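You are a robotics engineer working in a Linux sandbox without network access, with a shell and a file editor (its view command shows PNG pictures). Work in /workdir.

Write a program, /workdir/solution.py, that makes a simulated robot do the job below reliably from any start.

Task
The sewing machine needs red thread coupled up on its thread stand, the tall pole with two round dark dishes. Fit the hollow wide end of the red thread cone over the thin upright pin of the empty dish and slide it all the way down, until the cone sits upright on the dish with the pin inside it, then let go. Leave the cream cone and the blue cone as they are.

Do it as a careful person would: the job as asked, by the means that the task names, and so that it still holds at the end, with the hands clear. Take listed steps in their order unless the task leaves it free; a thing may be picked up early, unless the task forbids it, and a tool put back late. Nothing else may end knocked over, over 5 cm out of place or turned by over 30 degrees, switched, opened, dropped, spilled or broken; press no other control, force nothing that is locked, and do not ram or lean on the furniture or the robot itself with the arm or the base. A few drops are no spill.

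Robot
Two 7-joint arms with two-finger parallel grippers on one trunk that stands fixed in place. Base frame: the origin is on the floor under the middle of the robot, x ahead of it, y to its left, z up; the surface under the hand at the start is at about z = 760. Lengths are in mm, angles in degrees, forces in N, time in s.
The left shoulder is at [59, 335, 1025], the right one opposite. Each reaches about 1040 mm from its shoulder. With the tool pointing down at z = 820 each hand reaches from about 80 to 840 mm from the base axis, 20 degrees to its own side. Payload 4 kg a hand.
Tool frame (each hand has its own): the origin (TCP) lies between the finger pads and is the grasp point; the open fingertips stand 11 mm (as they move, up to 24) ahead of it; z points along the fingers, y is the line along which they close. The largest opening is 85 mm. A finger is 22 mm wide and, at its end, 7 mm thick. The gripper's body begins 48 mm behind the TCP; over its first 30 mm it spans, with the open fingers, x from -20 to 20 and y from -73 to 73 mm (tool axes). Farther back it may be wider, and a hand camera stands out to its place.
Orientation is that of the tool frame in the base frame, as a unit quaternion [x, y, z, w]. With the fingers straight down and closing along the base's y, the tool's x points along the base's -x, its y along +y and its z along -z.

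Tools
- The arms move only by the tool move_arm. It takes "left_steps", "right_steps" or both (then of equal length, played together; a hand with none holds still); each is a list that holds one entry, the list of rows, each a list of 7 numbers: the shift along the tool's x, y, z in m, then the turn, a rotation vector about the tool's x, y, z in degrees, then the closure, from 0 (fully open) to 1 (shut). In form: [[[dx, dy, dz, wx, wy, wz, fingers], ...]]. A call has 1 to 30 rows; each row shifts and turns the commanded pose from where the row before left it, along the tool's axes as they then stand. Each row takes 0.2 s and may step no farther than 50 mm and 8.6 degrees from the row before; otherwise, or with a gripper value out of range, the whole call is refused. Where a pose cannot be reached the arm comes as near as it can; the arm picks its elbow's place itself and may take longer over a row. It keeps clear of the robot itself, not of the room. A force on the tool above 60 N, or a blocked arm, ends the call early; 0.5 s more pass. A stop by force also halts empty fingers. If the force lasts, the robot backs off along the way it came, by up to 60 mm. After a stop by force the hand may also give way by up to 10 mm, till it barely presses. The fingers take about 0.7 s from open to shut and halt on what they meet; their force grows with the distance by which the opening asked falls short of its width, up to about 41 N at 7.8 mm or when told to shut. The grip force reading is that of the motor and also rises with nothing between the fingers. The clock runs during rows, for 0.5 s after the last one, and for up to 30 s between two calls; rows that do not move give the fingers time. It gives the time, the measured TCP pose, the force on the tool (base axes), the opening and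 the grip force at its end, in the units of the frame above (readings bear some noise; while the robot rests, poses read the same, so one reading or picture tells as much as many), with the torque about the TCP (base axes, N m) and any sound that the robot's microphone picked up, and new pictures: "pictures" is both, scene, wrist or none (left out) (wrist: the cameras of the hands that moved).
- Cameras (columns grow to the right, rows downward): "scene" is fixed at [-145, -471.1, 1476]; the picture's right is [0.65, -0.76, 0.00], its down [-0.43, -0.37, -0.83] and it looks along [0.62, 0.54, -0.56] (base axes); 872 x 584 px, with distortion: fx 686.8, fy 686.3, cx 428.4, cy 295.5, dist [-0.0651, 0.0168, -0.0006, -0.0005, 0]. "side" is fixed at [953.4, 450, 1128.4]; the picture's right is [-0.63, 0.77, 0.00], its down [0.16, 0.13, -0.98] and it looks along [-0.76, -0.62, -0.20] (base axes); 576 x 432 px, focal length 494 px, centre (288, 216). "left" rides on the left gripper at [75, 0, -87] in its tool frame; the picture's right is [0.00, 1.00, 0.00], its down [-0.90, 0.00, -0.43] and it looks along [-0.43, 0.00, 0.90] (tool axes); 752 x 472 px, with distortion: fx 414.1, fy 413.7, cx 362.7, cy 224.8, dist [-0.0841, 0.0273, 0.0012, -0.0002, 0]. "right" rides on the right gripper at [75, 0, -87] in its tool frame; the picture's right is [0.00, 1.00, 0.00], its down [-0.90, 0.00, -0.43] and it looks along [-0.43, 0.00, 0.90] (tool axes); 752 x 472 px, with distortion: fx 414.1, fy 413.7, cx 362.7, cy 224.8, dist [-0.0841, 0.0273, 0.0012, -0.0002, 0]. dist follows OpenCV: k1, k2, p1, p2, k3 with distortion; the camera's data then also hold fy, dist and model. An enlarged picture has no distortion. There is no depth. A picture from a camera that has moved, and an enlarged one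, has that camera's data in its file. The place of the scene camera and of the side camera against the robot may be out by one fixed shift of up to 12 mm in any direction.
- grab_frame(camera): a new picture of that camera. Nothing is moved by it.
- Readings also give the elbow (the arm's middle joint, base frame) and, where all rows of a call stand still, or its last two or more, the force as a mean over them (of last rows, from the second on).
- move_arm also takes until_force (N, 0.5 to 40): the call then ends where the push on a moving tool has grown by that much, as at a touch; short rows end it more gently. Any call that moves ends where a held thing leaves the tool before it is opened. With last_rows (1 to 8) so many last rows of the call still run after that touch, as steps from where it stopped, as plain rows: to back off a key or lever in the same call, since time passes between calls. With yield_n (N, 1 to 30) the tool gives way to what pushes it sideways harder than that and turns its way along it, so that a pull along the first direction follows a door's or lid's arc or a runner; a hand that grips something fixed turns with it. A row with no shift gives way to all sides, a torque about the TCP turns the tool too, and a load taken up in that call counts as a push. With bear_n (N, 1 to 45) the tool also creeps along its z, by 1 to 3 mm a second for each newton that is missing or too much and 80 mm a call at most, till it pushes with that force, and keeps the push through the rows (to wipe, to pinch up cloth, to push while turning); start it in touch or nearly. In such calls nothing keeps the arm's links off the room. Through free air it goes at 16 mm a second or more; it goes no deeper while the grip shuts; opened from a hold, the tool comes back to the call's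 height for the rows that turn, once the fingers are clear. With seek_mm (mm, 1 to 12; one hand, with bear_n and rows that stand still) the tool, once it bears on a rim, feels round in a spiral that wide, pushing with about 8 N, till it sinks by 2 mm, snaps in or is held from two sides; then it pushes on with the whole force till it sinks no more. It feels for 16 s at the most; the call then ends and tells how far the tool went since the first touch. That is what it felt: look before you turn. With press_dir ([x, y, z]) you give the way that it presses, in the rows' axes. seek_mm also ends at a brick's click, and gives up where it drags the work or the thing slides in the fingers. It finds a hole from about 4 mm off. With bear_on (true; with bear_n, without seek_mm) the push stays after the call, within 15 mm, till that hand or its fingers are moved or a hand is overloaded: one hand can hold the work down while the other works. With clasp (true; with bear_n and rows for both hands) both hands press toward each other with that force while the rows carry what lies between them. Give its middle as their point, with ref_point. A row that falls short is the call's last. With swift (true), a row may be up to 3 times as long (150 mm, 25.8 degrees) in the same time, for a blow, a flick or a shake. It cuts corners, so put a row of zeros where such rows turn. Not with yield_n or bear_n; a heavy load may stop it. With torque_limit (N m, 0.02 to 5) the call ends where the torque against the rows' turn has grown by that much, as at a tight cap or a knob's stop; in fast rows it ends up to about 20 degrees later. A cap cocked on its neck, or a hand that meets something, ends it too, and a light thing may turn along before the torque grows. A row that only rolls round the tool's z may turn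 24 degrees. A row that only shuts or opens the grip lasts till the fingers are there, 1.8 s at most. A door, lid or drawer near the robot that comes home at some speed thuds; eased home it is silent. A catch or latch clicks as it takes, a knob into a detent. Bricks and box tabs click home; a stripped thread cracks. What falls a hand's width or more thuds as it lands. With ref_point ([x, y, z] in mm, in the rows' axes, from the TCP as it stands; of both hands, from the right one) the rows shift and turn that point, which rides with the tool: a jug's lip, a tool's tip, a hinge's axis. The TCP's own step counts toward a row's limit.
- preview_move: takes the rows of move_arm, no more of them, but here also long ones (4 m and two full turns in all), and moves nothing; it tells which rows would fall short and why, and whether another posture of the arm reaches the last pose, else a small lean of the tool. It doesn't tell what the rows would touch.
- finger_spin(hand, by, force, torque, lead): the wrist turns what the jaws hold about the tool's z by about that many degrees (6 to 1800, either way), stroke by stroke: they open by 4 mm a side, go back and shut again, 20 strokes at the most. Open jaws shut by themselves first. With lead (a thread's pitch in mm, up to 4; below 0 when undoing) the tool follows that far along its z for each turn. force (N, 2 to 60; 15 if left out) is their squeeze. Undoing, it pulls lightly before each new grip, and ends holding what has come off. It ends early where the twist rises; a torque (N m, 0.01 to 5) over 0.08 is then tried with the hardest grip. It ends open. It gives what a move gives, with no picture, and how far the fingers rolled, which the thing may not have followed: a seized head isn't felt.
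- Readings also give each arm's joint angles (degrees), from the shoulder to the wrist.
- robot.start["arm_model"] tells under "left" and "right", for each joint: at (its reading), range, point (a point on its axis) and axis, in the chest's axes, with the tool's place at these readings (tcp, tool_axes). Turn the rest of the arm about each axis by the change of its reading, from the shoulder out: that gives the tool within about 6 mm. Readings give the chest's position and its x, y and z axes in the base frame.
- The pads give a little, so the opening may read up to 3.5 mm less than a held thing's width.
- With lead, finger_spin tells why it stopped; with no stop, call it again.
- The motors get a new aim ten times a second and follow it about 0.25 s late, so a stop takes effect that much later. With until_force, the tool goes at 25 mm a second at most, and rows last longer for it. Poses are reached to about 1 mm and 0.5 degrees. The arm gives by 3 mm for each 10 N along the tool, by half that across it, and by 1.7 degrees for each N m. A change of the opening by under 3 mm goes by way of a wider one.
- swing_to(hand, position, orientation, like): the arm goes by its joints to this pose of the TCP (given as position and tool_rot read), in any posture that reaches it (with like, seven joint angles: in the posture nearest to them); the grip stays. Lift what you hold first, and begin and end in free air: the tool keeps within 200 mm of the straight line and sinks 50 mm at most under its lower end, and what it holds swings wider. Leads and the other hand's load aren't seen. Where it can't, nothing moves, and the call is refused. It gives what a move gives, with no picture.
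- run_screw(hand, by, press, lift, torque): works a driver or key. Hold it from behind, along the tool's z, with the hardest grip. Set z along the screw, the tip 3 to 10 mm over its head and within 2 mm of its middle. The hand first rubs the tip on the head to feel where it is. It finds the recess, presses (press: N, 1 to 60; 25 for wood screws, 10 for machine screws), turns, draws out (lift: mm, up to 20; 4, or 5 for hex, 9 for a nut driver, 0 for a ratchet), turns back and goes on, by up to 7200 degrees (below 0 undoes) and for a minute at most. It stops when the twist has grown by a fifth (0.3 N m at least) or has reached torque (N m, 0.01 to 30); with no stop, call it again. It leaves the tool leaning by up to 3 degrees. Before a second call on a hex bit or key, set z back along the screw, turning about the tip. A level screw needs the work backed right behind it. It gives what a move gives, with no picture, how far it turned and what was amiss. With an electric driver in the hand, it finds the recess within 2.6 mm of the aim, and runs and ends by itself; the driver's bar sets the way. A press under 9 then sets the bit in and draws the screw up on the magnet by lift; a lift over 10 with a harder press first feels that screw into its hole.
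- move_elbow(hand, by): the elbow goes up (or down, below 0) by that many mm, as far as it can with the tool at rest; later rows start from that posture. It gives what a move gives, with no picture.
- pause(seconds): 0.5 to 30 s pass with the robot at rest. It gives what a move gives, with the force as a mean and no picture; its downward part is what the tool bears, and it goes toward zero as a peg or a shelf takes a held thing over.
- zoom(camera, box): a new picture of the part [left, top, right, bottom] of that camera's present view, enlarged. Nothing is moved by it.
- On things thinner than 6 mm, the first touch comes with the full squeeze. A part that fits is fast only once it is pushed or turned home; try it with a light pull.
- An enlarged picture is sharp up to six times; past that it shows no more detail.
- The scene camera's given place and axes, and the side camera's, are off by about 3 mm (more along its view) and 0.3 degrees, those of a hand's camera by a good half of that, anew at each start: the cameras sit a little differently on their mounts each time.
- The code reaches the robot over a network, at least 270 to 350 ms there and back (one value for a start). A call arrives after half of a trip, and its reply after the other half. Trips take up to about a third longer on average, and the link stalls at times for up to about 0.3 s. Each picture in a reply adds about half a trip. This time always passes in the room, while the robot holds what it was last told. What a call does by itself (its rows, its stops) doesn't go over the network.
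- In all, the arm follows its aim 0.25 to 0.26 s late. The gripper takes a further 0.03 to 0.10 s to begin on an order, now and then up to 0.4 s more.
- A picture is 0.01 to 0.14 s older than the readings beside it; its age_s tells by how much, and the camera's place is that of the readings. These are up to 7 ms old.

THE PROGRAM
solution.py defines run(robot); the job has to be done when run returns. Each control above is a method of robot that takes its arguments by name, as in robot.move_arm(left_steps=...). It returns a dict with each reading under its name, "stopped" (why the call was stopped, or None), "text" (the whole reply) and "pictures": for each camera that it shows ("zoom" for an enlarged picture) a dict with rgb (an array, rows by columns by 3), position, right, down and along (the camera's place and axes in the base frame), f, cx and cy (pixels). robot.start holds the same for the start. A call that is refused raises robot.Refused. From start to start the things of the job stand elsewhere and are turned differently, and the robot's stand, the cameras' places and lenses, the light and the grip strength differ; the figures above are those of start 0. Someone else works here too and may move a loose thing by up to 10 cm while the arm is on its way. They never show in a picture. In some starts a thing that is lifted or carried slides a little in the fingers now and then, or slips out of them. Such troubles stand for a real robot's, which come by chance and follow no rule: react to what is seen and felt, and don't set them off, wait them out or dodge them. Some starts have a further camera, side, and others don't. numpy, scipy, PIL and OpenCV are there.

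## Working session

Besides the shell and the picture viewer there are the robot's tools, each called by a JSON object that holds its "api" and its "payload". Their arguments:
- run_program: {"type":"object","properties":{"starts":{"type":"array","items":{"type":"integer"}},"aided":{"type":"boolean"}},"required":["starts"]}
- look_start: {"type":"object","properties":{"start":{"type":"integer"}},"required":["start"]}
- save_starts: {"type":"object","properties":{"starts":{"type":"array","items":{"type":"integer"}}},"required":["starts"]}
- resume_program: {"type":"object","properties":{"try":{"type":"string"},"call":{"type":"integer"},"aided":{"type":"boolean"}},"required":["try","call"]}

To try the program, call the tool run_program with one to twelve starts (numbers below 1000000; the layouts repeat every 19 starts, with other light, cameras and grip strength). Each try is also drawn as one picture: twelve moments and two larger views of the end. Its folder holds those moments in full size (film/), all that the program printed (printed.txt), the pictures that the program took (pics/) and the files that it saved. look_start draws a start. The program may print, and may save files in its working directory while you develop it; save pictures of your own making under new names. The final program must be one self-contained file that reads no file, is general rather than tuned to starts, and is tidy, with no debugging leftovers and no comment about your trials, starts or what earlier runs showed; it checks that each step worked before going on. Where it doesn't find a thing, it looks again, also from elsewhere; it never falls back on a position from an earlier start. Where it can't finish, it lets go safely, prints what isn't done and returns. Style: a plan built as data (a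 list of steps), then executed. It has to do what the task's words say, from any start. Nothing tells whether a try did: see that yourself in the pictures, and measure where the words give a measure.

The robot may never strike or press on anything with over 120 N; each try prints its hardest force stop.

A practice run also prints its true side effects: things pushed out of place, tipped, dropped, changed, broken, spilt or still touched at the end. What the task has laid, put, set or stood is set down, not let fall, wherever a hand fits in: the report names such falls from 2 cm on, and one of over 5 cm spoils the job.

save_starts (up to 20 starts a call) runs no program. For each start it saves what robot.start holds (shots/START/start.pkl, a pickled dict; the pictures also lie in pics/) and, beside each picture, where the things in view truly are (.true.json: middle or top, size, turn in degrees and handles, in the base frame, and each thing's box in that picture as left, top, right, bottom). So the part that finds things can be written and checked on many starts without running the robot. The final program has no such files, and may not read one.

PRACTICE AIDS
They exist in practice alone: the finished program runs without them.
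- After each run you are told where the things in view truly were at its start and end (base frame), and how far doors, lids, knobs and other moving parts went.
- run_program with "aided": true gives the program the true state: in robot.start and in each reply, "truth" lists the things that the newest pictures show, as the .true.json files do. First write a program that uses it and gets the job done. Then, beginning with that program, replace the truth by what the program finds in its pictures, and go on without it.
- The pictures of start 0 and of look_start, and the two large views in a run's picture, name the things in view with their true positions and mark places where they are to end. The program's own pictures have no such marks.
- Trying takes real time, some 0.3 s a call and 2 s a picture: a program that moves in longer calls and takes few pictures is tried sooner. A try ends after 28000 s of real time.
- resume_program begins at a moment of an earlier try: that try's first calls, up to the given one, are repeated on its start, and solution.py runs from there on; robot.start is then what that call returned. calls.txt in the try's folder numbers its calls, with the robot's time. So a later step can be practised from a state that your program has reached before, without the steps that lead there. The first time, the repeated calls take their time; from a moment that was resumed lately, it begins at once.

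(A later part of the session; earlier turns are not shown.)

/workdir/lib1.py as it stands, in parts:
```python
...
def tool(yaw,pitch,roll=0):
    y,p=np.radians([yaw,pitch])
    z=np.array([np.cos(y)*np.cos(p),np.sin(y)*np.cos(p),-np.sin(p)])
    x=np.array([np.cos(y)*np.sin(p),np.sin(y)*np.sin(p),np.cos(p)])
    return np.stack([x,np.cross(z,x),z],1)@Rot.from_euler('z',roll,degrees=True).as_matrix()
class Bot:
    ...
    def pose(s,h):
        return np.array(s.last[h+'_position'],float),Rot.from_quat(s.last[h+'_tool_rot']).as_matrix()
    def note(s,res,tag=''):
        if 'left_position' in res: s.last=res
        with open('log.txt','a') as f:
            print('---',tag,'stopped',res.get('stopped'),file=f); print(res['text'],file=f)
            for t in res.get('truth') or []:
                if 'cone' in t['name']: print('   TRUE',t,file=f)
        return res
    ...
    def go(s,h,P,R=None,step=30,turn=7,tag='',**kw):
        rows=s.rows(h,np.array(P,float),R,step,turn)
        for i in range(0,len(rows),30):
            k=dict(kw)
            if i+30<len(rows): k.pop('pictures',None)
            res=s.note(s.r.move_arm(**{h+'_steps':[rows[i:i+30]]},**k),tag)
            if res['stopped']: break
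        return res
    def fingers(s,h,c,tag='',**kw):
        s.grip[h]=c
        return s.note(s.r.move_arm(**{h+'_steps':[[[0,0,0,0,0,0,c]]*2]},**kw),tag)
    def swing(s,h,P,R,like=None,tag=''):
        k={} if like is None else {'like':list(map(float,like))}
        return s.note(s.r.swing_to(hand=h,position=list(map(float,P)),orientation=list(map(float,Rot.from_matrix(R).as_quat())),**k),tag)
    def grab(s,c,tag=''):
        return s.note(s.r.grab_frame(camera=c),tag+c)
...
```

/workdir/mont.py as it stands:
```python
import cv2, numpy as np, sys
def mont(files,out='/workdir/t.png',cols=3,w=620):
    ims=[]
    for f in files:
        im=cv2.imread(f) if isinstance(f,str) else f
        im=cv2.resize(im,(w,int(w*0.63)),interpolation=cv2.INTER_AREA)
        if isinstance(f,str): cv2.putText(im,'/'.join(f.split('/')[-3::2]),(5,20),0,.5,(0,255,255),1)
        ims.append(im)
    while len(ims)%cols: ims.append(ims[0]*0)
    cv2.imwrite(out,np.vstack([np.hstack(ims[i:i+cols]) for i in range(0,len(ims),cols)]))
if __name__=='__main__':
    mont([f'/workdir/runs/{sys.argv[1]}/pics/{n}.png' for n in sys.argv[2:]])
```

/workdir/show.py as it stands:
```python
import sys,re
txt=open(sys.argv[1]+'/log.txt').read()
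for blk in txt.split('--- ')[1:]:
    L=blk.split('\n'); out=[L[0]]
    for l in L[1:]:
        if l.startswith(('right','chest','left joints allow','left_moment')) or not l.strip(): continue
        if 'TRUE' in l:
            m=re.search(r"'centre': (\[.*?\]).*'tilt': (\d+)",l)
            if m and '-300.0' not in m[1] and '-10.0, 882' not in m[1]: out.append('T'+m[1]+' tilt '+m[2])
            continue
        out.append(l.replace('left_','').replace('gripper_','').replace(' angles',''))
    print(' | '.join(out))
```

```bash
cd /workdir; for s in 0 1 4; do echo "== $s"; python3 show.py runs/005_start$s | sed -e 's/| tool_rot: [^|]*//' -e 's/| stopped in row[^|]*//' | cut -c1-330 | tail -n +3 ; done; ls runs/005_start0/pics | grep png | tr '\n' ' '; python3 - <<'E'
from mont import mont
fs=[]
for s in (0,1,3,4):
    fs+=[f'/workdir/runs/005_start{s}/pics/{n:03d}_left.png' for n in (13,14,15,16)]
import os
mont([f for f in fs if os.path.exists(f)],cols=4,w=480)
E
```

```text
== 0
left stopped None | taken | T[283.0, -139.0, 818.0] tilt 0
dish stopped None | clock: 16.4 | position: [530.9, 199.9, 1024.4] | force: [0.0, -0.4, 0.2] | width: 85.1 | grasp_force: 0.0 | joint: [-0.5, 16.9, 9.0, 105.0, -50.5, 57.5, -78.2] | elbow: [184.0, 339.9, 1427.0] | T[283.0, -139.0, 818.0] tilt 0
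via stopped None | clock: 18.2 | position: [417.6, 200.8, 1043.0] | force: [-0.4, 0.1, 0.7] | width: 85.1 | grasp_force: 0.1 | joint: [-1.6, 0.9, 9.4, 120.9, -48.0, 57.2, -77.6] | elbow: [70.1, 336.6, 1444.6] | T[283.0, -139.0, 818.0] tilt 0
pre stopped None | clock: 21.8 | position: [298.3, -30.9, 967.3] | force: [-0.4, -0.3, 0.3] | width: 85.1 | grasp_force: 0.2 | joint: [21.7, 14.0, -11.6, 123.3, -57.7, 39.9, -69.9] | elbow: [155.1, 301.9, 1435.5] | T[283.0, -139.0, 818.0] tilt 0
pre stopped None | clock: 24.0 | position: [292.2, -70.9, 923.7] | force: [-0.1, 0.0, 0.3] | width: 85.1 | grasp_force: 0.0 | joint: [25.1, 22.0, -16.3, 123.9, -68.3, 29.8, -61.4] | elbow: [203.9, 267.6, 1414.7] | T[325.0, -107.0, 818.0] tilt 0
pre stopped None | clock: 25.4 | position: [325.9, -35.4, 922.2] | force: [0.2, -0.2, -1.0] | width: 85.1 | grasp_force: 0.1 | joint: [19.9, 21.0, -14.2, 125.8, -70.3, 30.9, -59.0] | elbow: [201.8, 286.6, 1417.5] | T[325.0, -107.0, 818.0] tilt 0
pre stopped None | clock: 26.8 | position: [325.9, -61.8, 891.9] | force: [-1.5, -0.3, 1.3] | width: 85.1 | grasp_force: 0.1 | joint: [22.2, 27.0, -17.0, 124.6, -78.1, 25.2, -52.2] | elbow: [237.2, 264.5, 1400.5] | T[325.0, -107.0, 818.0] tilt 0
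at stopped None | clock: 28.8 | position: [325.4, -107.2, 838.6] | force: [-0.1, -0.2, -0.6] | width: 85.1 | grasp_force: 0.1 | joint: [27.2, 37.5, -19.0, 122.0, -101.7, 19.7, -29.8] | elbow: [288.8, 219.0, 1361.7] | T[325.0, -107.0, 818.0] tilt 0
shut stopped None | clock: 30.8 | position: [325.6, -107.2, 839.5] | force: [0.1, -0.4, 0.0] | mean force: [0.0, -0.07, 0.14] | width: 48.3 | grasp_force: 40.6 | joint: [27.2, 37.4, -18.9, 122.1, -101.9, 19.8, -29.7] | elbow: [285.6, 220.7, 1359.4] | T[326.0, -107.0, 818.0] tilt 0
lift stopped None | clock: 32.2 | position: [325.8, -106.7, 857.6] | force: [-0.8, 1.0, -1.0] | width: 48.3 | grasp_force: 40.1 | joint: [26.1, 34.7, -20.9, 121.8, -94.9, 17.9, -38.2] | elbow: [273.7, 234.1, 1369.7] | T[327.0, -107.0, 836.0] tilt 0
near stopped None | clock: 36.1 | position: [451.8, 110.7, 857.7] | force: [-1.1, 0.4, 4.4] | width: 43.8 | grasp_force: 39.6 | joint: [1.6, 29.8, -7.0, 131.0, -96.8, 29.9, -30.3] | elbow: [267.6, 328.9, 1389.9] | T[458.0, 95.0, 819.0] tilt 2
up stopped None | clock: 38.8 | position: [510.2, 109.1, 993.1] | force: [-0.4, -0.2, -1.1] | width: 43.1 | grasp_force: 35.0 | joint: [6.6, 17.1, 0.6, 111.6, -54.5, 42.7, -82.1] | elbow: [183.9, 321.4, 1424.6] | T[517.0, 92.0, 954.0] tilt 2
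over stopped None | clock: 40.8 | position: [570.2, 103.2, 994.2] | force: [-14.4, -2.1, 4.3] | width: 42.7 | grasp_force: 35.5 | joint: [6.9, 25.4, 2.4, 97.9, -50.5, 50.0, -88.3] | elbow: [240.6, 311.1, 1403.4] | T[573.0, 85.0, 954.0] tilt 8
down stopped stopped in row 2 (left hand): the force on the tool changed by as much as was asked; the commanded pose now lies on the row's line, as far along as the tool got | clock: 42.3 | position: [570.6, 103.1, 993.5] | force: [-1.0, 0.1, -1.8] | width: 42.7 | grasp_force: 35.7 | joint: [6.8, 25.5, 2.3, 98.0, -50.7, 50.0, -8
open stopped None | clock: 44.1 | position: [571.1, 103.5, 994.0] | force: [0.1, -0.2, 1.2] | mean force: [-0.15, 0.1, -0.27] | width: 77.4 | grasp_force: 0.0 | joint: [6.7, 25.5, 2.3, 97.8, -50.7, 50.1, -88.1] | elbow: [243.9, 312.3, 1403.4] | T[472.0, 42.0, 784.0] tilt 96
away stopped None | clock: 46.1 | position: [549.6, 163.8, 1071.4] | force: [-0.7, 0.0, -0.5] | width: 77.4 | grasp_force: 0.0 | joint: [1.5, 17.7, 5.7, 94.0, -45.3, 63.6, -91.9] | elbow: [187.1, 330.7, 1424.0] | T[472.0, 42.0, 784.0] tilt 96
== 1
left stopped None | taken | T[452.0, -75.0, 818.0] tilt 0
dish stopped None | clock: 18.1 | position: [528.4, 200.4, 1022.9] | force: [0.1, 0.6, -0.4] | width: 85.3 | grasp_force: 0.1 | joint: [6.3, 17.0, 18.0, 105.9, -53.3, 59.6, -75.5] | elbow: [188.4, 323.1, 1428.5] | T[452.0, -75.0, 818.0] tilt 0
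via stopped None | clock: 20.0 | position: [421.0, 200.1, 1045.4] | force: [-0.1, 0.9, 0.8] | width: 85.3 | grasp_force: 0.0 | joint: [7.3, 1.2, 18.0, 120.0, -47.5, 57.9, -78.6] | elbow: [69.4, 335.3, 1443.7] | T[452.0, -75.0, 818.0] tilt 0
pre stopped None | clock: 22.3 | position: [430.8, 32.1, 967.1] | force: [-0.5, 0.4, 0.0] | width: 85.3 | grasp_force: 0.0 | joint: [20.6, 17.4, 4.6, 117.5, -60.8, 42.5, -71.4] | elbow: [177.9, 289.7, 1426.3] | T[452.0, -75.0, 818.0] tilt 0
pre stopped None | clock: 23.9 | position: [439.8, -6.5, 921.6] | force: [0.4, -0.3, 0.3] | width: 85.3 | grasp_force: 0.0 | joint: [22.7, 24.9, 0.7, 116.9, -69.7, 35.5, -64.2] | elbow: [227.6, 268.2, 1406.1] | T[430.0, -35.0, 818.0] tilt 0
pre stopped None | clock: 25.3 | position: [415.3, 34.3, 922.9] | force: [-0.3, -0.4, 0.3] | width: 85.3 | grasp_force: 0.2 | joint: [18.1, 20.8, 0.5, 124.9, -74.4, 35.6, -56.2] | elbow: [202.8, 287.9, 1419.2] | T[424.0, -25.0, 818.0] tilt 0
pre stopped None | clock: 26.7 | position: [413.9, 20.2, 890.4] | force: [-0.6, -0.4, 0.6] | width: 85.3 | grasp_force: 0.0 | joint: [18.6, 25.9, -1.8, 125.7, -82.9, 32.6, -47.9] | elbow: [236.5, 278.8, 1403.9] | T[424.0, -25.0, 818.0] tilt 0
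at stopped None | clock: 28.7 | position: [423.1, -25.7, 838.6] | force: [0.3, -0.2, -0.7] | width: 85.3 | grasp_force: 0.0 | joint: [24.6, 35.4, -2.7, 122.9, -100.2, 28.9, -34.1] | elbow: [285.4, 232.3, 1366.5] | T[424.0, -25.0, 818.0] tilt 0
shut stopped None | clock: 30.6 | position: [423.3, -25.0, 839.0] | force: [0.9, -0.1, 0.9] | mean force: [0.31, 0.01, 1.08] | width: 47.6 | grasp_force: 38.7 | joint: [24.6, 35.3, -2.7, 123.0, -100.4, 28.9, -33.9] | elbow: [285.5, 235.6, 1367.7] | T[424.0, -25.0, 818.0] tilt 0
lift stopped None | clock: 32.0 | position: [424.8, -25.1, 858.1] | force: [0.2, -1.1, -1.5] | width: 47.6 | grasp_force: 38.5 | joint: [24.1, 32.5, -3.3, 121.9, -92.8, 28.1, -42.4] | elbow: [269.6, 243.2, 1381.4] | T[425.0, -25.0, 837.0] tilt 0
near stopped None | clock: 35.0 | position: [448.1, 110.4, 858.0] | force: [-0.8, -1.2, 2.6] | width: 43.2 | grasp_force: 38.3 | joint: [10.0, 29.2, 4.0, 132.4, -98.4, 35.8, -29.6] | elbow: [263.1, 300.3, 1392.7] | T[455.0, 89.0, 820.0] tilt 4
up stopped stopped in row 7 (left hand): the held thing left the tool; the commanded pose is now the measured one | clock: 37.3 | position: [490.6, 111.1, 947.5] | force: [-0.1, -0.2, 0.0] | width: 0.2 | grasp_force: 31.8 | joint: [11.6, 19.5, 6.9, 119.6, -67.8, 39.3, -66.4] | elbow: [200.6, 306.2, 1424.6] | T[464.0, 90.0, 818.0
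pause stopped None | clock: 40.3 | position: [490.4, 110.9, 946.6] | force: [-0.1, 0.5, 0.5] | mean force: [-0.05, -0.09, -0.12] | width: 0.2 | grasp_force: 31.3 | joint: [11.6, 19.6, 6.9, 119.7, -67.9, 39.3, -66.3] | elbow: [200.3, 307.5, 1422.0] | T[464.0, 90.0, 818.0] tilt 0
right stopped None | taken | T[464.0, 90.0, 818.0] tilt 0
left stopped None | taken | T[464.0, 90.0, 818.0] tilt 0
scene stopped None | taken | T[464.0, 90.0, 818.0] tilt 0
== 4
left stopped None | taken | T[301.0, -84.0, 818.0] tilt 0
dish stopped None | clock: 19.4 | position: [527.7, 199.6, 1024.5] | force: [-0.7, -0.1, 0.3] | width: 85.0 | grasp_force: 0.1 | joint: [-6.4, 16.6, 1.7, 105.6, -49.1, 55.8, -79.1] | elbow: [178.3, 349.1, 1425.0] | T[301.0, -84.0, 818.0] tilt 0
via stopped None | clock: 21.4 | position: [419.5, 199.9, 1042.6] | force: [-0.3, 0.0, 0.1] | width: 85.0 | grasp_force: 0.0 | joint: [-8.2, 1.5, 2.3, 120.4, -47.8, 57.0, -78.0] | elbow: [70.4, 339.6, 1442.8] | T[301.0, -84.0, 818.0] tilt 0
pre stopped None | clock: 23.9 | position: [305.8, 25.7, 967.9] | force: [0.8, -0.5, 0.3] | width: 85.0 | grasp_force: 0.0 | joint: [9.7, 10.3, -14.2, 128.2, -57.3, 42.6, -65.5] | elbow: [134.9, 320.6, 1438.2] | T[301.0, -84.0, 818.0] tilt 0
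pre stopped None | clock: 25.5 | position: [304.1, -13.4, 923.2] | force: [0.5, -0.3, 0.1] | width: 85.0 | grasp_force: 0.1 | joint: [14.1, 18.8, -18.8, 129.8, -69.6, 30.9, -56.6] | elbow: [190.1, 301.1, 1425.8] | T[301.0, -84.0, 818.0] tilt 0
pre stopped None | clock: 26.8 | position: [305.4, -13.9, 922.1] | force: [-0.1, 0.1, -0.2] | width: 85.0 | grasp_force: 0.1 | joint: [14.1, 18.9, -19.0, 130.0, -70.6, 30.3, -56.1] | elbow: [191.2, 302.4, 1424.1] | T[301.0, -84.0, 818.0] tilt 0
pre stopped None | clock: 28.3 | position: [303.9, -40.2, 892.8] | force: [0.1, -0.4, 0.1] | width: 85.0 | grasp_force: 0.1 | joint: [16.5, 25.4, -22.5, 129.7, -82.2, 23.7, -45.3] | elbow: [233.0, 286.5, 1409.5] | T[301.0, -84.0, 818.0] tilt 0
at stopped None | clock: 30.5 | position: [301.9, -83.3, 836.9] | force: [0.1, -0.1, -0.6] | width: 85.0 | grasp_force: 0.0 | joint: [25.5, 36.3, -19.8, 127.7, -110.0, 21.4, -19.3] | elbow: [286.8, 228.9, 1366.0] | T[301.0, -84.0, 818.0] tilt 0
shut stopped None | clock: 32.9 | position: [301.9, -83.3, 837.4] | force: [0.2, 0.4, -0.5] | mean force: [-0.22, 0.03, -0.02] | width: 50.8 | grasp_force: 25.3 | joint: [25.6, 36.2, -19.7, 127.8, -110.1, 21.4, -19.1] | elbow: [286.6, 230.8, 1364.3] | T[302.0, -84.0, 818.0] tilt 0
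lift stopped None | clock: 34.6 | position: [301.7, -83.6, 858.7] | force: [-0.6, 0.1, -0.5] | width: 50.8 | grasp_force: 25.4 | joint: [21.0, 33.7, -26.0, 126.6, -99.4, 17.1, -31.0] | elbow: [276.0, 253.1, 1371.8] | T[301.0, -84.0, 839.0] tilt 0
near stopped None | clock: 38.3 | position: [449.3, 111.2, 857.3] | force: [-0.5, 0.2, 0.6] | width: 43.6 | grasp_force: 24.9 | joint: [-2.0, 30.3, -11.4, 131.6, -98.8, 28.2, -27.7] | elbow: [268.7, 343.6, 1387.9] | T[453.0, 103.0, 818.0] tilt 0
up stopped None | clock: 41.1 | position: [508.7, 110.0, 993.2] | force: [0.2, 0.1, -0.8] | width: 43.6 | grasp_force: 24.4 | joint: [3.5, 16.8, -3.5, 112.0, -53.3, 41.2, -83.2] | elbow: [180.6, 328.3, 1430.1] | T[513.0, 102.0, 954.0] tilt 0
over stopped None | clock: 43.2 | position: [569.7, 101.3, 996.3] | force: [-15.8, -5.2, 6.8] | width: 44.5 | grasp_force: 25.7 | joint: [4.5, 25.7, -1.1, 97.2, -48.6, 49.6, -90.5] | elbow: [241.8, 320.2, 1405.5] | T[566.0, 94.0, 954.0] tilt 15
down stopped stopped in row 2 (left hand): the force on the tool changed by as much as was asked; the commanded pose now lies on the row's line, as far along as the tool got | clock: 44.7 | position: [570.6, 100.2, 995.3] | force: [-1.5, -0.3, -0.5] | width: 45.2 | grasp_force: 25.4 | joint: [4.5, 25.8, -1.2, 97.2, -48.8, 49.6, 
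open stopped None | clock: 46.6 | position: [571.2, 100.9, 995.6] | force: [1.1, 0.3, -0.3] | mean force: [-0.25, 0.16, -0.11] | width: 77.2 | grasp_force: 0.0 | joint: [4.4, 25.7, -1.3, 97.4, -48.9, 49.2, -90.0] | elbow: [242.4, 319.8, 1403.5] | T[470.0, 74.0, 784.0] tilt 96
away stopped None | clock: 49.2 | position: [547.1, 158.5, 1072.6] | force: [0.2, 0.0, 0.9] | width: 77.2 | grasp_force: 0.0 | joint: [-0.8, 17.6, 1.9, 94.1, -44.2, 62.8, -93.5] | elbow: [185.8, 333.9, 1428.1] | T[470.0, 74.0, 784.0] tilt 96
000_left.png 000_right.png 000_scene.png 000_side.png 004_left.png 005_left.png 007_left.png 009_left.png 010_left.png 011_left.png 012_left.png 014_left.png 015_left.png 016_left.png 018_left.png 019_left.png 020_left.png 023_left.png 
```

View /workdir/t.png

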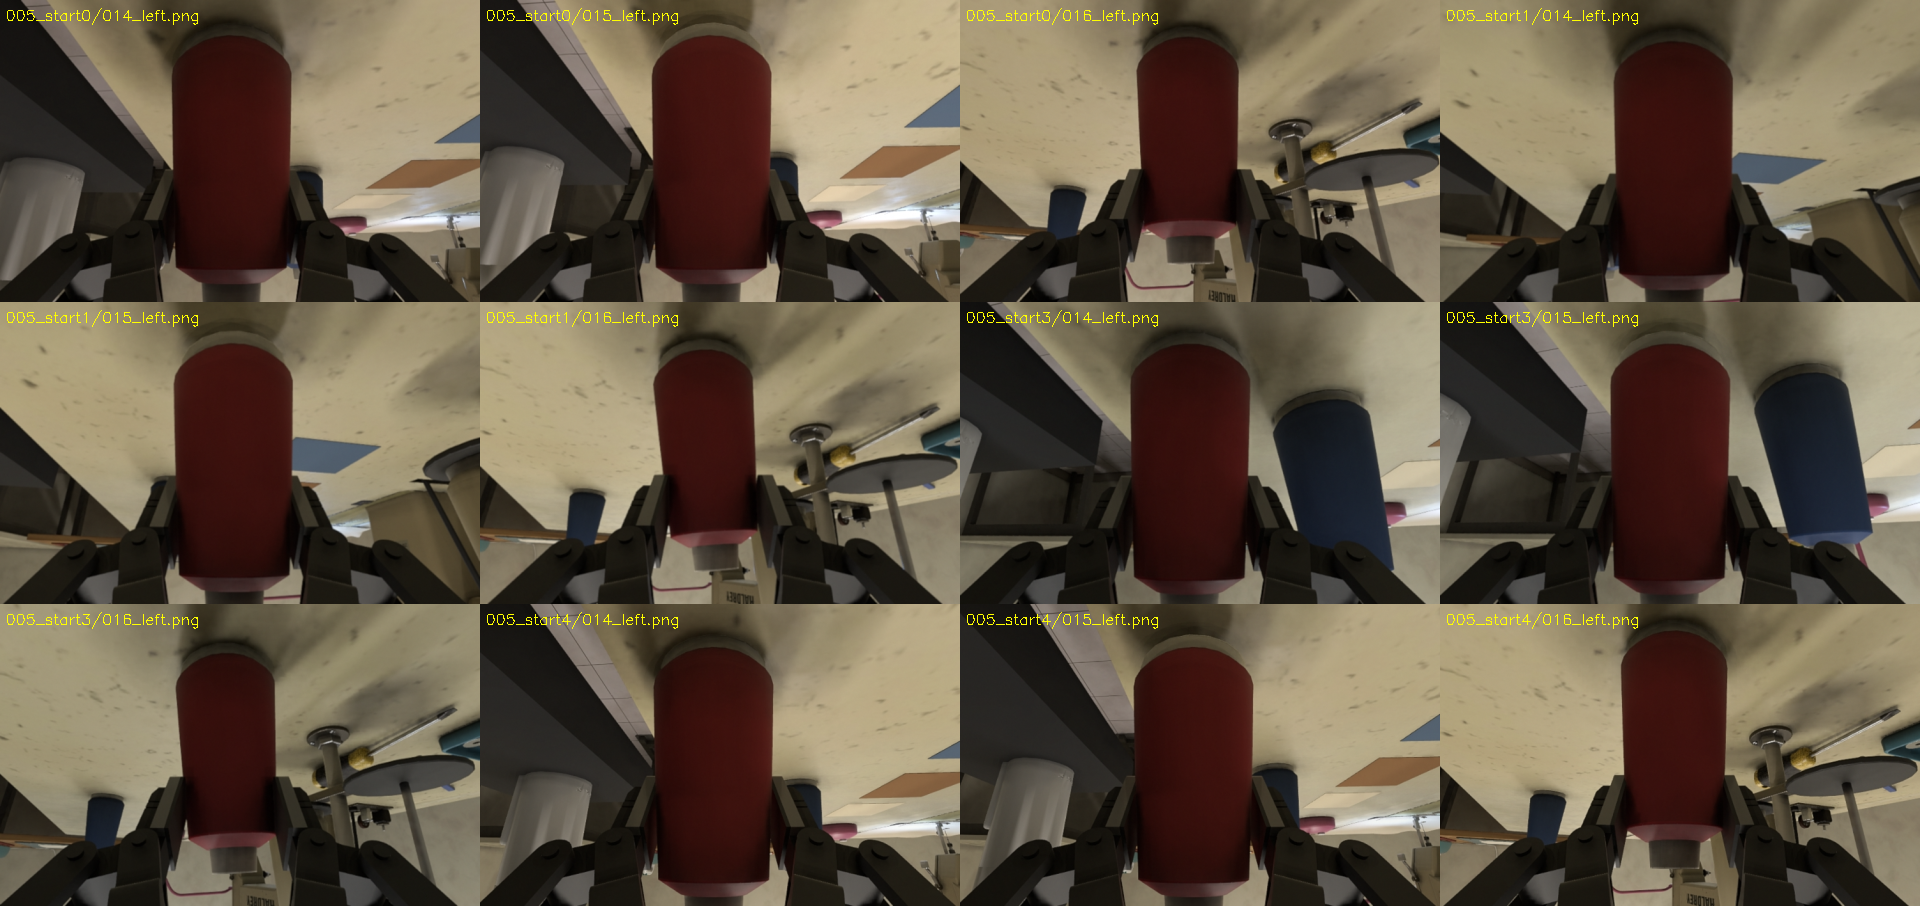

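```bash
cd /workdir; cat lib1.py > solution.py; cat >> solution.py <<'E'
def run(robot):
    b=Bot(robot)
    dish=np.array([t['top'] for t in robot.start['truth'] if 'dish' in t['name']][0])
    def redof(res,old=None):
        for t in res['truth']:
            if t['name']=='thread cone':
                c=np.array(t['centre'])
                if np.linalg.norm(c-dish-[0,-120,58])>3 and np.linalg.norm(c-dish-[-185,-410,-6])>3: return c,t['tilt']
        return old,-1
    red,_=redof(robot.start); red0=red.copy()
    b.go('right',[330,-350,1200],Rot.from_euler('zx',[-20,20],degrees=True).as_matrix()@np.diag([-1,1,-1.]),tag='park')
    PITCH=42;H=60
    R2=tool(-65,PITCH,180)
    b.swing('left',dish+[-160,90,220],R2,like=[5,10,10,115,-60,50,-70],tag='swing')
    def aim(red):
        yaw=np.degrees(np.arctan2(red[1]-335,red[0]-59))-33
        return np.array([red[0],red[1],760.+H]),tool(yaw,PITCH,180)
    for back in (130,110,110,110,70):
        G,R=aim(red)
        res=b.go('left',G-R[:,2]*back,R,tag='pre',pictures='wrist')
        new,_=redof(res,red)
        if np.linalg.norm(new-red)>3: print('moved at',back,red-dish,'->',new-dish)
        red=new
    if np.linalg.norm(aim(red)[0]-G)>5: print('late'); return
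    res=b.go('left',G,R,step=15,tag='at',pictures='wrist')
    res=b.fingers('left',1.,tag='shut',pictures='wrist')
    t0=res['clock']; w0=[res['left_gripper_width']]
    print('grip',res['left_grasp_force'],w0)
    def check(res,tag):
        c,tilt=redof(res); p,RR=b.pose('left')
        if abs(res['left_gripper_width']-w0[0])>0.25 or res['stopped']:
            print(tag,round(res['clock']-t0,1),res['stopped'],res['left_gripper_width'],None if c is None else c-p,tilt)
        w0[0]=res['left_gripper_width']
        if res['left_gripper_width']<15 or res['stopped'] and 'force' not in res['stopped']:
            r=b.note(robot.pause(seconds=3),'pause'); r=b.grab('right'); c,t=redof(r); print('  after',None if c is None else c-dish,t,'hand',p-dish); b.grab('left'); b.grab('scene')
            raise StopIteration
    try:
        check(b.go('left',G+[0,0,120],R,step=20,tag='lift',pictures='wrist'),'lift')
        for k in range(2):
          for j,d in enumerate([(-170,-100),(-130,0),(-90,0),(-170,-60)]):
            check(b.go('left',dish+[*d,H+92],R2,step=20,tag='near',pictures='wrist'),f'leg{k}{j}')
        check(b.go('left',dish+[0,0,H+100],R2,step=15,tag='over',pictures='wrist'),'over')
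        check(b.go('left',dish+[0,0,H-10],R2,step=5,tag='down',pictures='wrist',until_force=4),'down')
    except StopIteration: return
E
```

```text
(no output)
```

{"api": "run_program", "payload": {"starts": [0,1,3,4,11,12,13,14], "aided": true}}

```text
start 0: the program ran to its end; ended at 34 s after 14 calls; force stops 0; side effects: none; picture: runs/006_start0/film.png
truly, at the start (base frame, mm): thread cone middle [283.0, -139.0, 818.0], turned -78.0 degrees; right thread stand dish top [580.0, 110.0, 824.0], turned 90.0 degrees; thread cone middle [580.0, -10.0, 882.0], turned 90.0 degrees; thread cone middle [395.0, -300.0, 818.0], turned 90.0 degrees; flat screwdriver middle [638.0, 50.0, 772.0], turned 92.0 degrees; test swatch middle [560.0, -170.0, 760.0]; full bobbin middle [703.0, 150.0, 768.0], turned 90.0 degrees; empty bobbin middle [703.0, 118.0, 768.0], turned 90.0 degrees; pocket facing middle [565.0, -320.0, 760.0]; bobbin tray middle [720.0, 150.0, 768.0], turned 94.0 degrees
truly, at the end (base frame, mm): thread cone middle [297.0, -224.0, 818.0], turned -84.0 degrees; right thread stand dish top [580.0, 110.0, 824.0], turned 90.0 degrees; thread cone middle [395.0, -300.0, 818.0], turned 90.0 degrees; test swatch middle [560.0, -170.0, 760.0]; pocket facing middle [565.0, -320.0, 760.0]; thread cone middle [580.0, -10.0, 882.0], turned 90.0 degrees; pocket piece middle [565.0, -480.0, 760.0]
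moved at 110 [-297. -249.   -6.] -> [-293. -294.   -6.]
moved at 110 [-293. -294.   -6.] -> [-289. -334.   -6.]
grip 40.7 [51.4]
lift 2.6 stopped in row 6 (left hand): the held thing left the tool; the commanded pose is now the measured one 0.0 [   4.4   -1.  -121.7] 0
  after [-283. -334.   -6.] 0 hand [-287.4 -333.   115.7]

start 1: the program ran to its end; ended at 35 s after 14 calls; force stops 0; side effects: none; picture: runs/006_start1/film.png
truly, at the start (base frame, mm): thread cone middle [452.0, -75.0, 818.0], turned 77.0 degrees; right thread stand dish top [580.0, 110.0, 824.0], turned 90.0 degrees; thread cone middle [395.0, -300.0, 818.0], turned 90.0 degrees; thread cone middle [580.0, -10.0, 882.0], turned 90.0 degrees; test swatch middle [560.0, -170.0, 760.0]; pocket facing middle [565.0, -320.0, 760.0]
truly, at the end (base frame, mm): thread cone middle [444.0, -70.0, 818.0], turned 79.0 degrees; right thread stand dish top [580.0, 110.0, 824.0], turned 90.0 degrees; thread cone middle [580.0, -10.0, 882.0], turned 90.0 degrees; test swatch middle [560.0, -170.0, 760.0]; thread cone middle [395.0, -300.0, 818.0], turned 90.0 degrees; flat screwdriver middle [638.0, 50.0, 772.0], turned 92.0 degrees; pocket facing middle [565.0, -320.0, 760.0]; full bobbin middle [703.0, 150.0, 768.0], turned 90.0 degrees; full bobbin middle [737.0, 118.0, 768.0], turned 90.0 degrees; bobbin tray middle [720.0, 150.0, 768.0], turned 94.0 degrees; empty bobbin middle [737.0, 182.0, 768.0], turned 90.0 degrees; handwheel middle [870.0, -201.0, 960.0], turned to 0.0 degrees (shut 0.0, open 360.0); lint brush middle [856.0, 9.0, 764.0], turned 165.0 degrees
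truly, parts that move: handwheel turns from 0 (shut) to 360 (open) degrees: 0 at the start, 0 to 0 on the way, 0 at the end
grip 37.9 [51.7]
lift 2.8 stopped in row 7 (left hand): the held thing left the tool; the commanded pose is now the measured one 0.0 [  -9.3    6.2 -123.3] 0
  after [-136. -180.   -6.] 0 hand [-126.7 -186.2  117.3]

start 3: the program ran to its end; ended at 47 s after 20 calls; force stops 0; side effects: none; picture: runs/006_start3/film.png
truly, at the start (base frame, mm): thread cone middle [340.0, -220.0, 818.0], turned 172.0 degrees; right thread stand dish top [580.0, 60.0, 824.0], turned 90.0 degrees; thread cone middle [395.0, -350.0, 818.0], turned 90.0 degrees; thread cone middle [580.0, -60.0, 882.0], turned 90.0 degrees; test swatch middle [560.0, -220.0, 760.0]; pocket facing middle [565.0, -370.0, 760.0]
truly, at the end (base frame, mm): thread cone middle [424.0, -6.0, 818.0], turned -152.0 degrees; right thread stand dish top [580.0, 60.0, 824.0], turned 90.0 degrees; thread cone middle [580.0, -60.0, 882.0], turned 90.0 degrees; flat screwdriver middle [638.0, 0.0, 772.0], turned 92.0 degrees; empty bobbin middle [703.0, 68.0, 768.0], turned 90.0 degrees; full bobbin middle [703.0, 100.0, 768.0], turned 90.0 degrees; bobbin tray middle [720.0, 100.0, 768.0], turned 94.0 degrees; full bobbin middle [737.0, 68.0, 768.0], turned 90.0 degrees; full bobbin middle [737.0, 100.0, 768.0], turned 90.0 degrees; empty bobbin middle [737.0, 132.0, 768.0], turned 90.0 degrees; test swatch middle [560.0, -220.0, 760.0]; thread cone middle [395.0, -350.0, 818.0], turned 90.0 degrees
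moved at 110 [-240. -280.   -6.] -> [-246. -300.   -6.]
moved at 110 [-246. -300.   -6.] -> [-260. -352.   -6.]
grip 37.0 [54.2]
leg11 15.9 stopped in row 6 (left hand): the held thing left the tool; the commanded pose is now the measured one 0.0 [ -25.5  -65.2 -158.5] 0
  after [-156.  -66.   -6.] 0 hand [-130.5   -0.8  152.5]

start 4: the program ran to its end; ended at 61 s after 20 calls; force stops 0; side effects: cone is still touched; picture: runs/006_start4/film.png
truly, at the start (base frame, mm): thread cone middle [301.0, -84.0, 818.0], turned -53.0 degrees; right thread stand dish top [580.0, 110.0, 824.0], turned 90.0 degrees; thread cone middle [580.0, -10.0, 882.0], turned 90.0 degrees; thread cone middle [395.0, -300.0, 818.0], turned 90.0 degrees; test swatch middle [560.0, -170.0, 760.0]; pocket facing middle [565.0, -320.0, 760.0]; flat screwdriver middle [638.0, 50.0, 772.0], turned 92.0 degrees; full bobbin middle [703.0, 150.0, 768.0], turned 90.0 degrees; empty bobbin middle [703.0, 118.0, 768.0], turned 90.0 degrees
truly, at the end (base frame, mm): thread cone middle [578.0, 109.0, 883.0], turned -35.0 degrees; right thread stand dish top [580.0, 110.0, 824.0], turned 90.0 degrees; thread cone middle [580.0, -10.0, 882.0], turned 90.0 degrees; flat screwdriver middle [638.0, 50.0, 772.0], turned 92.0 degrees; empty bobbin middle [703.0, 118.0, 768.0], turned 90.0 degrees; full bobbin middle [703.0, 150.0, 768.0], turned 90.0 degrees; bobbin tray middle [720.0, 150.0, 768.0], turned 94.0 degrees; full bobbin middle [737.0, 118.0, 768.0], turned 90.0 degrees; full bobbin middle [737.0, 150.0, 768.0], turned 90.0 degrees; empty bobbin middle [737.0, 182.0, 768.0], turned 90.0 degrees; marking chalk middle [838.0, 178.0, 763.0], turned 140.0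 degrees; test swatch middle [560.0, -170.0, 760.0]; lint brush middle [856.0, 9.0, 764.0], turned 165.0 degrees; marking chalk middle [947.0, 70.0, 763.0], turned 100.0 degrees; thread cone middle [395.0, -300.0, 818.0], turned 90.0 degrees; handwheel middle [870.0, -201.0, 960.0], turned to 0.0 degrees (shut 0.0, open 360.0)
truly, parts that move: handwheel turns from 0 (shut) to 360 (open) degrees: 0 at the start, 0 to 0 on the way, 0 at the end
moved at 110 [-279. -194.   -6.] -> [-263. -234.   -6.]
moved at 110 [-263. -234.   -6.] -> [-258. -249.   -6.]
grip 25.4 [52.8]
leg00 5.9 None 51.1 [-1.7  1.4 -4.1] 2
down 30.8 stopped in row 23 (left hand): the force on the tool changed by as much as was asked; the commanded pose now lies on the row's line, as far along as the tool got 51.1 [-1.6  1.6 -3.2] 1

start 11: the program ran to its end; ended at 57 s after 20 calls; force stops 0; side effects: cone is still touched; picture: runs/006_start11/film.png
truly, at the start (base frame, mm): thread cone middle [367.0, -194.0, 818.0], turned 59.0 degrees; right thread stand dish top [580.0, 110.0, 824.0], turned 90.0 degrees; thread cone middle [395.0, -300.0, 818.0], turned 90.0 degrees; thread cone middle [580.0, -10.0, 882.0], turned 90.0 degrees; test swatch middle [560.0, -170.0, 760.0]
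truly, at the end (base frame, mm): thread cone middle [581.0, 108.0, 882.0], turned 87.0 degrees; right thread stand dish top [580.0, 110.0, 824.0], turned 90.0 degrees; thread cone middle [580.0, -10.0, 882.0], turned 90.0 degrees; flat screwdriver middle [638.0, 50.0, 772.0], turned 92.0 degrees; empty bobbin middle [703.0, 118.0, 768.0], turned 90.0 degrees; full bobbin middle [703.0, 150.0, 768.0], turned 90.0 degrees; bobbin tray middle [720.0, 150.0, 768.0], turned 94.0 degrees; full bobbin middle [737.0, 118.0, 768.0], turned 90.0 degrees; full bobbin middle [737.0, 150.0, 768.0], turned 90.0 degrees; empty bobbin middle [737.0, 182.0, 768.0], turned 90.0 degrees; marking chalk middle [838.0, 178.0, 763.0], turned 140.0 degrees; test swatch middle [560.0, -170.0, 760.0]; lint brush middle [856.0, 9.0, 764.0], turned 165.0 degrees; marking chalk middle [947.0, 70.0, 763.0], turned 100.0 degrees; thread cone middle [395.0, -300.0, 818.0], turned 90.0 degrees; handwheel middle [870.0, -201.0, 960.0], turned to 0.0 degrees (shut 0.0, open 360.0)
truly, parts that move: handwheel turns from 0 (shut) to 360 (open) degrees: 0 at the start, 0 to 0 on the way, 0 at the end
grip 35.7 [51.7]
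down 27.9 stopped in row 22 (left hand): the force on the tool changed by as much as was asked; the commanded pose now lies on the row's line, as far along as the tool got 51.7 [ 1.  -0.8 -3.3] 1

start 12: the program ran to its end; ended at 56 s after 20 calls; force stops 0; side effects: cone is still touched; picture: runs/006_start12/film.png
truly, at the start (base frame, mm): thread cone middle [406.0, -137.0, 818.0], turned -21.0 degrees; right thread stand dish top [630.0, 60.0, 824.0], turned 90.0 degrees; thread cone middle [630.0, -60.0, 882.0], turned 90.0 degrees; thread cone middle [445.0, -350.0, 818.0], turned 90.0 degrees
truly, at the end (base frame, mm): thread cone middle [629.0, 58.0, 882.0], turned 6.0 degrees; right thread stand dish top [630.0, 60.0, 824.0], turned 90.0 degrees; thread cone middle [630.0, -60.0, 882.0], turned 90.0 degrees; flat screwdriver middle [688.0, 0.0, 772.0], turned 92.0 degrees; empty bobbin middle [753.0, 68.0, 768.0], turned 90.0 degrees; full bobbin middle [753.0, 100.0, 768.0], turned 90.0 degrees; bobbin tray middle [770.0, 100.0, 768.0], turned 94.0 degrees; full bobbin middle [787.0, 68.0, 768.0], turned 90.0 degrees; full bobbin middle [787.0, 100.0, 768.0], turned 90.0 degrees; empty bobbin middle [787.0, 132.0, 768.0], turned 90.0 degrees; marking chalk middle [888.0, 128.0, 763.0], turned 140.0 degrees; test swatch middle [610.0, -220.0, 760.0]; lint brush middle [906.0, -42.0, 764.0], turned 165.0 degrees; marking chalk middle [997.0, 20.0, 763.0], turned 100.0 degrees; thread cone middle [445.0, -350.0, 818.0], turned 90.0 degrees; handwheel middle [920.0, -251.0, 960.0], turned to 0.0 degrees (shut 0.0, open 360.0)
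truly, parts that move: table drawer slides from 0 (shut) to 220 (open) mm: 0 at the start, 0 to 0 on the way, 0 at the end; handwheel turns from 0 (shut) to 360 (open) degrees: 0 at the start, 0 to 0 on the way, 0 at the end
moved at 130 [-224. -197.   -6.] -> [-224. -258.   -6.]
moved at 110 [-224. -258.   -6.] -> [-224. -295.   -6.]
grip 42.5 [51.2]
down 28.1 stopped in row 22 (left hand): the force on the tool changed by as much as was asked; the commanded pose now lies on the row's line, as far along as the tool got 51.2 [-0.2 -1.  -2.9] 0

start 13: the program ran to its end; ended at 55 s after 20 calls; force stops 0; side effects: cone is still touched; picture: runs/006_start13/film.png
truly, at the start (base frame, mm): thread cone middle [379.0, -84.0, 818.0], turned -12.0 degrees; right thread stand dish top [530.0, 110.0, 824.0], turned 90.0 degrees; thread cone middle [530.0, -10.0, 882.0], turned 90.0 degrees; thread cone middle [345.0, -300.0, 818.0], turned 90.0 degrees; test swatch middle [510.0, -170.0, 760.0]; pocket facing middle [515.0, -320.0, 760.0]; handwheel middle [820.0, -201.0, 960.0], turned to 0.0 degrees (shut 0.0, open 360.0); flat screwdriver middle [588.0, 50.0, 772.0], turned 92.0 degrees; full bobbin middle [653.0, 150.0, 768.0], turned 90.0 degrees; empty bobbin middle [653.0, 118.0, 768.0], turned 90.0 degrees; bobbin tray middle [670.0, 150.0, 768.0], turned 94.0 degrees
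truly, at the end (base frame, mm): thread cone middle [529.0, 109.0, 882.0], turned 8.0 degrees; right thread stand dish top [530.0, 110.0, 824.0], turned 90.0 degrees; thread cone middle [530.0, -10.0, 882.0], turned 90.0 degrees; flat screwdriver middle [588.0, 50.0, 772.0], turned 92.0 degrees; empty bobbin middle [653.0, 118.0, 768.0], turned 90.0 degrees; full bobbin middle [653.0, 150.0, 768.0], turned 90.0 degrees; bobbin tray middle [670.0, 150.0, 768.0], turned 94.0 degrees; full bobbin middle [687.0, 118.0, 768.0], turned 90.0 degrees; full bobbin middle [687.0, 150.0, 768.0], turned 90.0 degrees; empty bobbin middle [687.0, 182.0, 768.0], turned 90.0 degrees; marking chalk middle [788.0, 178.0, 763.0], turned 140.0 degrees; test swatch middle [510.0, -170.0, 760.0]; lint brush middle [806.0, 9.0, 764.0], turned 165.0 degrees; thread cone middle [345.0, -300.0, 818.0], turned 90.0 degrees; marking chalk middle [897.0, 70.0, 763.0], turned 100.0 degrees; handwheel middle [820.0, -201.0, 960.0], turned to 0.0 degrees (shut 0.0, open 360.0)
truly, parts that move: handwheel turns from 0 (shut) to 360 (open) degrees: 0 at the start, 0 to 0 on the way, 0 at the end
grip 40.7 [51.6]
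down 27.3 stopped in row 22 (left hand): the force on the tool changed by as much as was asked; the commanded pose now lies on the row's line, as far along as the tool got 51.6 [-0.4 -1.5 -1.7] 0

start 14: the program ran to its end; ended at 56 s after 20 calls; force stops 0; side effects: cone is still touched; picture: runs/006_start14/film.png
truly, at the start (base frame, mm): thread cone middle [386.0, -42.0, 818.0], turned 156.0 degrees; right thread stand dish top [580.0, 110.0, 824.0], turned 90.0 degrees; thread cone middle [580.0, -10.0, 882.0], turned 90.0 degrees; thread cone middle [395.0, -300.0, 818.0], turned 90.0 degrees
truly, at the end (base frame, mm): thread cone middle [581.0, 110.0, 882.0], turned -178.0 degrees; right thread stand dish top [580.0, 110.0, 824.0], turned 90.0 degrees; thread cone middle [580.0, -10.0, 882.0], turned 90.0 degrees; flat screwdriver middle [638.0, 50.0, 772.0], turned 92.0 degrees; empty bobbin middle [703.0, 118.0, 768.0], turned 90.0 degrees; full bobbin middle [703.0, 150.0, 768.0], turned 90.0 degrees; bobbin tray middle [720.0, 150.0, 768.0], turned 94.0 degrees; full bobbin middle [737.0, 118.0, 768.0], turned 90.0 degrees; full bobbin middle [737.0, 150.0, 768.0], turned 90.0 degrees; empty bobbin middle [737.0, 182.0, 768.0], turned 90.0 degrees; marking chalk middle [838.0, 178.0, 763.0], turned 140.0 degrees; test swatch middle [560.0, -170.0, 760.0]; lint brush middle [856.0, 9.0, 764.0], turned 165.0 degrees; marking chalk middle [947.0, 70.0, 763.0], turned 100.0 degrees; thread cone middle [395.0, -300.0, 818.0], turned 90.0 degrees; handwheel middle [870.0, -201.0, 960.0], turned to 0.0 degrees (shut 0.0, open 360.0)
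truly, parts that move: handwheel turns from 0 (shut) to 360 (open) degrees: 0 at the start, 0 to 0 on the way, 0 at the end
moved at 130 [-194. -152.   -6.] -> [-220. -201.   -6.]
grip 40.8 [51.2]
down 27.1 stopped in row 22 (left hand): the force on the tool changed by as much as was asked; the commanded pose now lies on the row's line, as far along as the tool got 51.2 [ 0.3  0.1 -2.5] 0
```

```bash
cd /workdir; for s in 4 14; do echo "== $s"; python3 show.py runs/006_start$s | sed -e 's/| tool_rot: [^|]*//' -e 's/| stopped in row[^|]*//' -e 's/| force: [^|]*//' -e 's/| grasp_force: [^|]*//' | cut -c1-260 | head -14 ; done; python3 - <<'E'
from mont import mont
import glob
fs=sorted(glob.glob('/workdir/runs/006_start4/pics/*_left.png'))
g=sorted(glob.glob('/workdir/runs/006_start3/pics/*.png'))
mont([fs[1],fs[5],fs[7],fs[10],fs[-2],fs[-1]]+g[-3:]+['/workdir/runs/005_start4/pics/004_left.png','/workdir/runs/005_start4/pics/005_left.png',sorted(glob.glob('/workdir/runs/005_start4/pics/*_left.png'))[-1]],cols=3,w=620)
E
```

```text
== 4
park stopped None | clock: 3.9 | position: [407.7, 212.8, 1084.6] | width: 85.0 | joint: [-4.4, 9.3, -27.2, 90.3, 4.3, 81.4, 156.8] | elbow: [122.8, 342.2, 1444.2] | T[301.0, -84.0, 818.0] tilt 0
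swing stopped None | clock: 16.1 | position: [419.9, 199.7, 1044.5] | width: 85.0 | joint: [-7.7, 3.4, 9.4, 124.5, -57.8, 61.0, -63.7] | elbow: [85.8, 340.7, 1445.5] | T[301.0, -84.0, 818.0] tilt 0
pre stopped None | clock: 19.5 | position: [308.3, 13.3, 908.5] | width: 85.0 | joint: [15.0, 23.6, -4.2, 136.9, -87.3, 44.1, -26.4] | elbow: [223.3, 291.0, 1412.2] | T[301.0, -84.0, 818.0] tilt 0
pre stopped None | clock: 20.8 | position: [303.7, -1.5, 891.8] | width: 85.0 | joint: [17.1, 27.1, -5.3, 137.4, -93.8, 42.8, -21.2] | elbow: [245.3, 277.2, 1402.0] | T[317.0, -124.0, 818.0] tilt 0
pre stopped None | clock: 22.3 | position: [320.7, -43.0, 892.9] | width: 85.0 | joint: [21.9, 28.7, -7.3, 130.7, -93.0, 39.1, -28.3] | elbow: [252.0, 259.5, 1394.5] | T[322.0, -139.0, 818.0] tilt 0
pre stopped None | clock: 23.6 | position: [327.9, -56.8, 895.0] | width: 85.0 | joint: [23.0, 29.4, -7.8, 128.6, -93.4, 38.5, -29.6] | elbow: [252.8, 255.2, 1393.0] | T[322.0, -139.0, 818.0] tilt 0
pre stopped None | clock: 25.1 | position: [326.6, -89.6, 866.6] | width: 85.0 | joint: [27.1, 35.2, -8.9, 125.9, -100.6, 36.3, -24.8] | elbow: [278.8, 226.4, 1369.8] | T[322.0, -139.0, 818.0] tilt 0
at stopped None | clock: 27.3 | position: [322.8, -139.6, 820.4] | width: 85.0 | joint: [35.2, 43.6, -7.8, 122.4, -116.5, 35.8, -13.6] | elbow: [298.0, 165.9, 1328.4] | T[322.0, -139.0, 818.0] tilt 0
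shut stopped None | clock: 29.7 | position: [322.8, -139.3, 820.9] | mean force: [-0.16, 0.05, 0.15] | width: 52.8 | joint: [35.1, 43.6, -7.9, 122.3, -116.2, 35.8, -13.7] | elbow: [300.7, 166.5, 1326.7] | T[323.0, -138.0, 818.0] tilt 0
lift stopped None | clock: 32.7 | position: [321.4, -137.8, 938.3] | width: 52.8 | joint: [30.5, 27.0, -13.4, 118.6, -85.8, 30.6, -50.7] | elbow: [225.4, 239.9, 1401.3] | T[321.0, -137.0, 935.0] tilt 0
near stopped None | clock: 35.6 | position: [408.7, 9.6, 974.1] | width: 51.1 | joint: [18.5, 12.7, -6.1, 131.5, -97.4, 28.1, -51.3] | elbow: [150.5, 304.2, 1434.4] | T[407.0, 11.0, 970.0] tilt 2
near stopped None | clock: 38.1 | position: [450.9, 109.1, 976.0] | width: 51.1 | joint: [4.6, 13.9, 2.5, 128.4, -78.1, 42.7, -53.5] | elbow: [163.7, 327.8, 1433.1] | T[450.0, 111.0, 972.0] tilt 2
near stopped None | clock: 39.6 | position: [490.9, 111.2, 976.8] | width: 51.1 | joint: [4.0, 18.3, 3.2, 121.8, -75.8, 44.8, -56.4] | elbow: [191.1, 327.1, 1423.9] | T[489.0, 113.0, 973.0] tilt 2
near stopped None | clock: 42.0 | position: [410.5, 51.5, 977.1] | width: 51.1 | joint: [12.7, 10.6, -3.2, 133.1, -88.8, 33.5, -53.0] | elbow: [136.3, 322.2, 1436.3] | T[409.0, 54.0, 974.0] tilt 2
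== 14
park stopped None | clock: 3.0 | position: [410.6, 207.1, 1162.9] | width: 85.0 | joint: [-15.4, 11.9, -44.8, 75.2, 8.4, 96.2, 152.1] | elbow: [136.2, 360.2, 1435.6] | T[386.0, -42.0, 818.0] tilt 0
swing stopped None | clock: 14.9 | position: [420.1, 200.5, 1043.9] | width: 85.0 | joint: [-3.2, 3.1, 14.2, 124.9, -58.2, 60.8, -63.5] | elbow: [83.8, 339.2, 1445.7] | T[386.0, -42.0, 818.0] tilt 0
pre stopped None | clock: 17.9 | position: [371.9, 53.0, 907.4] | width: 85.0 | joint: [10.1, 24.5, 0.7, 134.9, -87.8, 45.8, -28.4] | elbow: [234.3, 304.5, 1407.1] | T[360.0, -91.0, 818.0] tilt 0
pre stopped None | clock: 19.5 | position: [357.4, -9.1, 893.5] | width: 85.0 | joint: [17.8, 28.4, -3.5, 131.3, -92.9, 41.7, -27.7] | elbow: [254.5, 272.3, 1396.5] | T[360.0, -91.0, 818.0] tilt 0
pre stopped None | clock: 20.7 | position: [357.6, -9.5, 893.9] | width: 85.0 | joint: [17.9, 28.4, -3.5, 131.3, -93.0, 41.7, -27.6] | elbow: [254.5, 272.3, 1396.5] | T[360.0, -91.0, 818.0] tilt 0
pre stopped None | clock: 22.7 | position: [355.1, -9.3, 893.8] | width: 85.0 | joint: [18.0, 28.3, -3.6, 131.7, -93.6, 41.6, -27.0] | elbow: [252.7, 274.1, 1396.7] | T[360.0, -91.0, 818.0] tilt 0
pre stopped None | clock: 24.1 | position: [357.2, -39.0, 866.2] | width: 85.0 | joint: [22.3, 33.6, -4.7, 130.0, -102.5, 39.3, -21.6] | elbow: [276.1, 246.8, 1375.9] | T[360.0, -91.0, 818.0] tilt 0
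at stopped None | clock: 26.1 | position: [361.1, -91.4, 820.3] | width: 85.0 | joint: [29.8, 42.8, -4.6, 125.6, -116.3, 39.2, -12.5] | elbow: [308.6, 192.3, 1333.9] | T[360.0, -91.0, 818.0] tilt 0
shut stopped None | clock: 28.4 | position: [361.2, -91.2, 820.7] | mean force: [0.12, 0.07, 0.09] | width: 51.2 | joint: [29.5, 43.0, -4.5, 125.6, -116.0, 39.9, -11.7] | elbow: [311.6, 194.5, 1332.1] | T[361.0, -91.0, 818.0] tilt 0
lift stopped None | clock: 30.8 | position: [360.5, -90.9, 939.8] | width: 51.2 | joint: [26.2, 24.7, -9.3, 121.5, -86.8, 33.0, -49.5] | elbow: [217.2, 258.7, 1407.3] | T[361.0, -91.0, 937.0] tilt 1
near stopped None | clock: 33.0 | position: [410.1, 10.4, 976.5] | width: 51.2 | joint: [19.4, 12.4, -4.7, 131.1, -95.4, 28.7, -52.9] | elbow: [148.5, 307.3, 1438.0] | T[410.0, 10.0, 974.0] tilt 1
near stopped None | clock: 35.1 | position: [450.0, 109.6, 975.3] | width: 51.2 | joint: [5.4, 14.2, 4.0, 128.6, -78.6, 43.8, -52.9] | elbow: [164.5, 326.2, 1433.5] | T[450.0, 110.0, 973.0] tilt 1
near stopped None | clock: 36.7 | position: [488.7, 110.1, 976.1] | width: 51.2 | joint: [5.4, 17.9, 4.4, 122.4, -76.4, 44.3, -55.6] | elbow: [187.6, 322.1, 1423.4] | T[489.0, 110.0, 974.0] tilt 0
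near stopped None | clock: 38.8 | position: [410.5, 50.2, 976.6] | width: 51.2 | joint: [13.8, 10.8, -1.9, 133.3, -89.9, 34.0, -52.0] | elbow: [138.7, 319.4, 1439.8] | T[411.0, 50.0, 974.0] tilt 0
```

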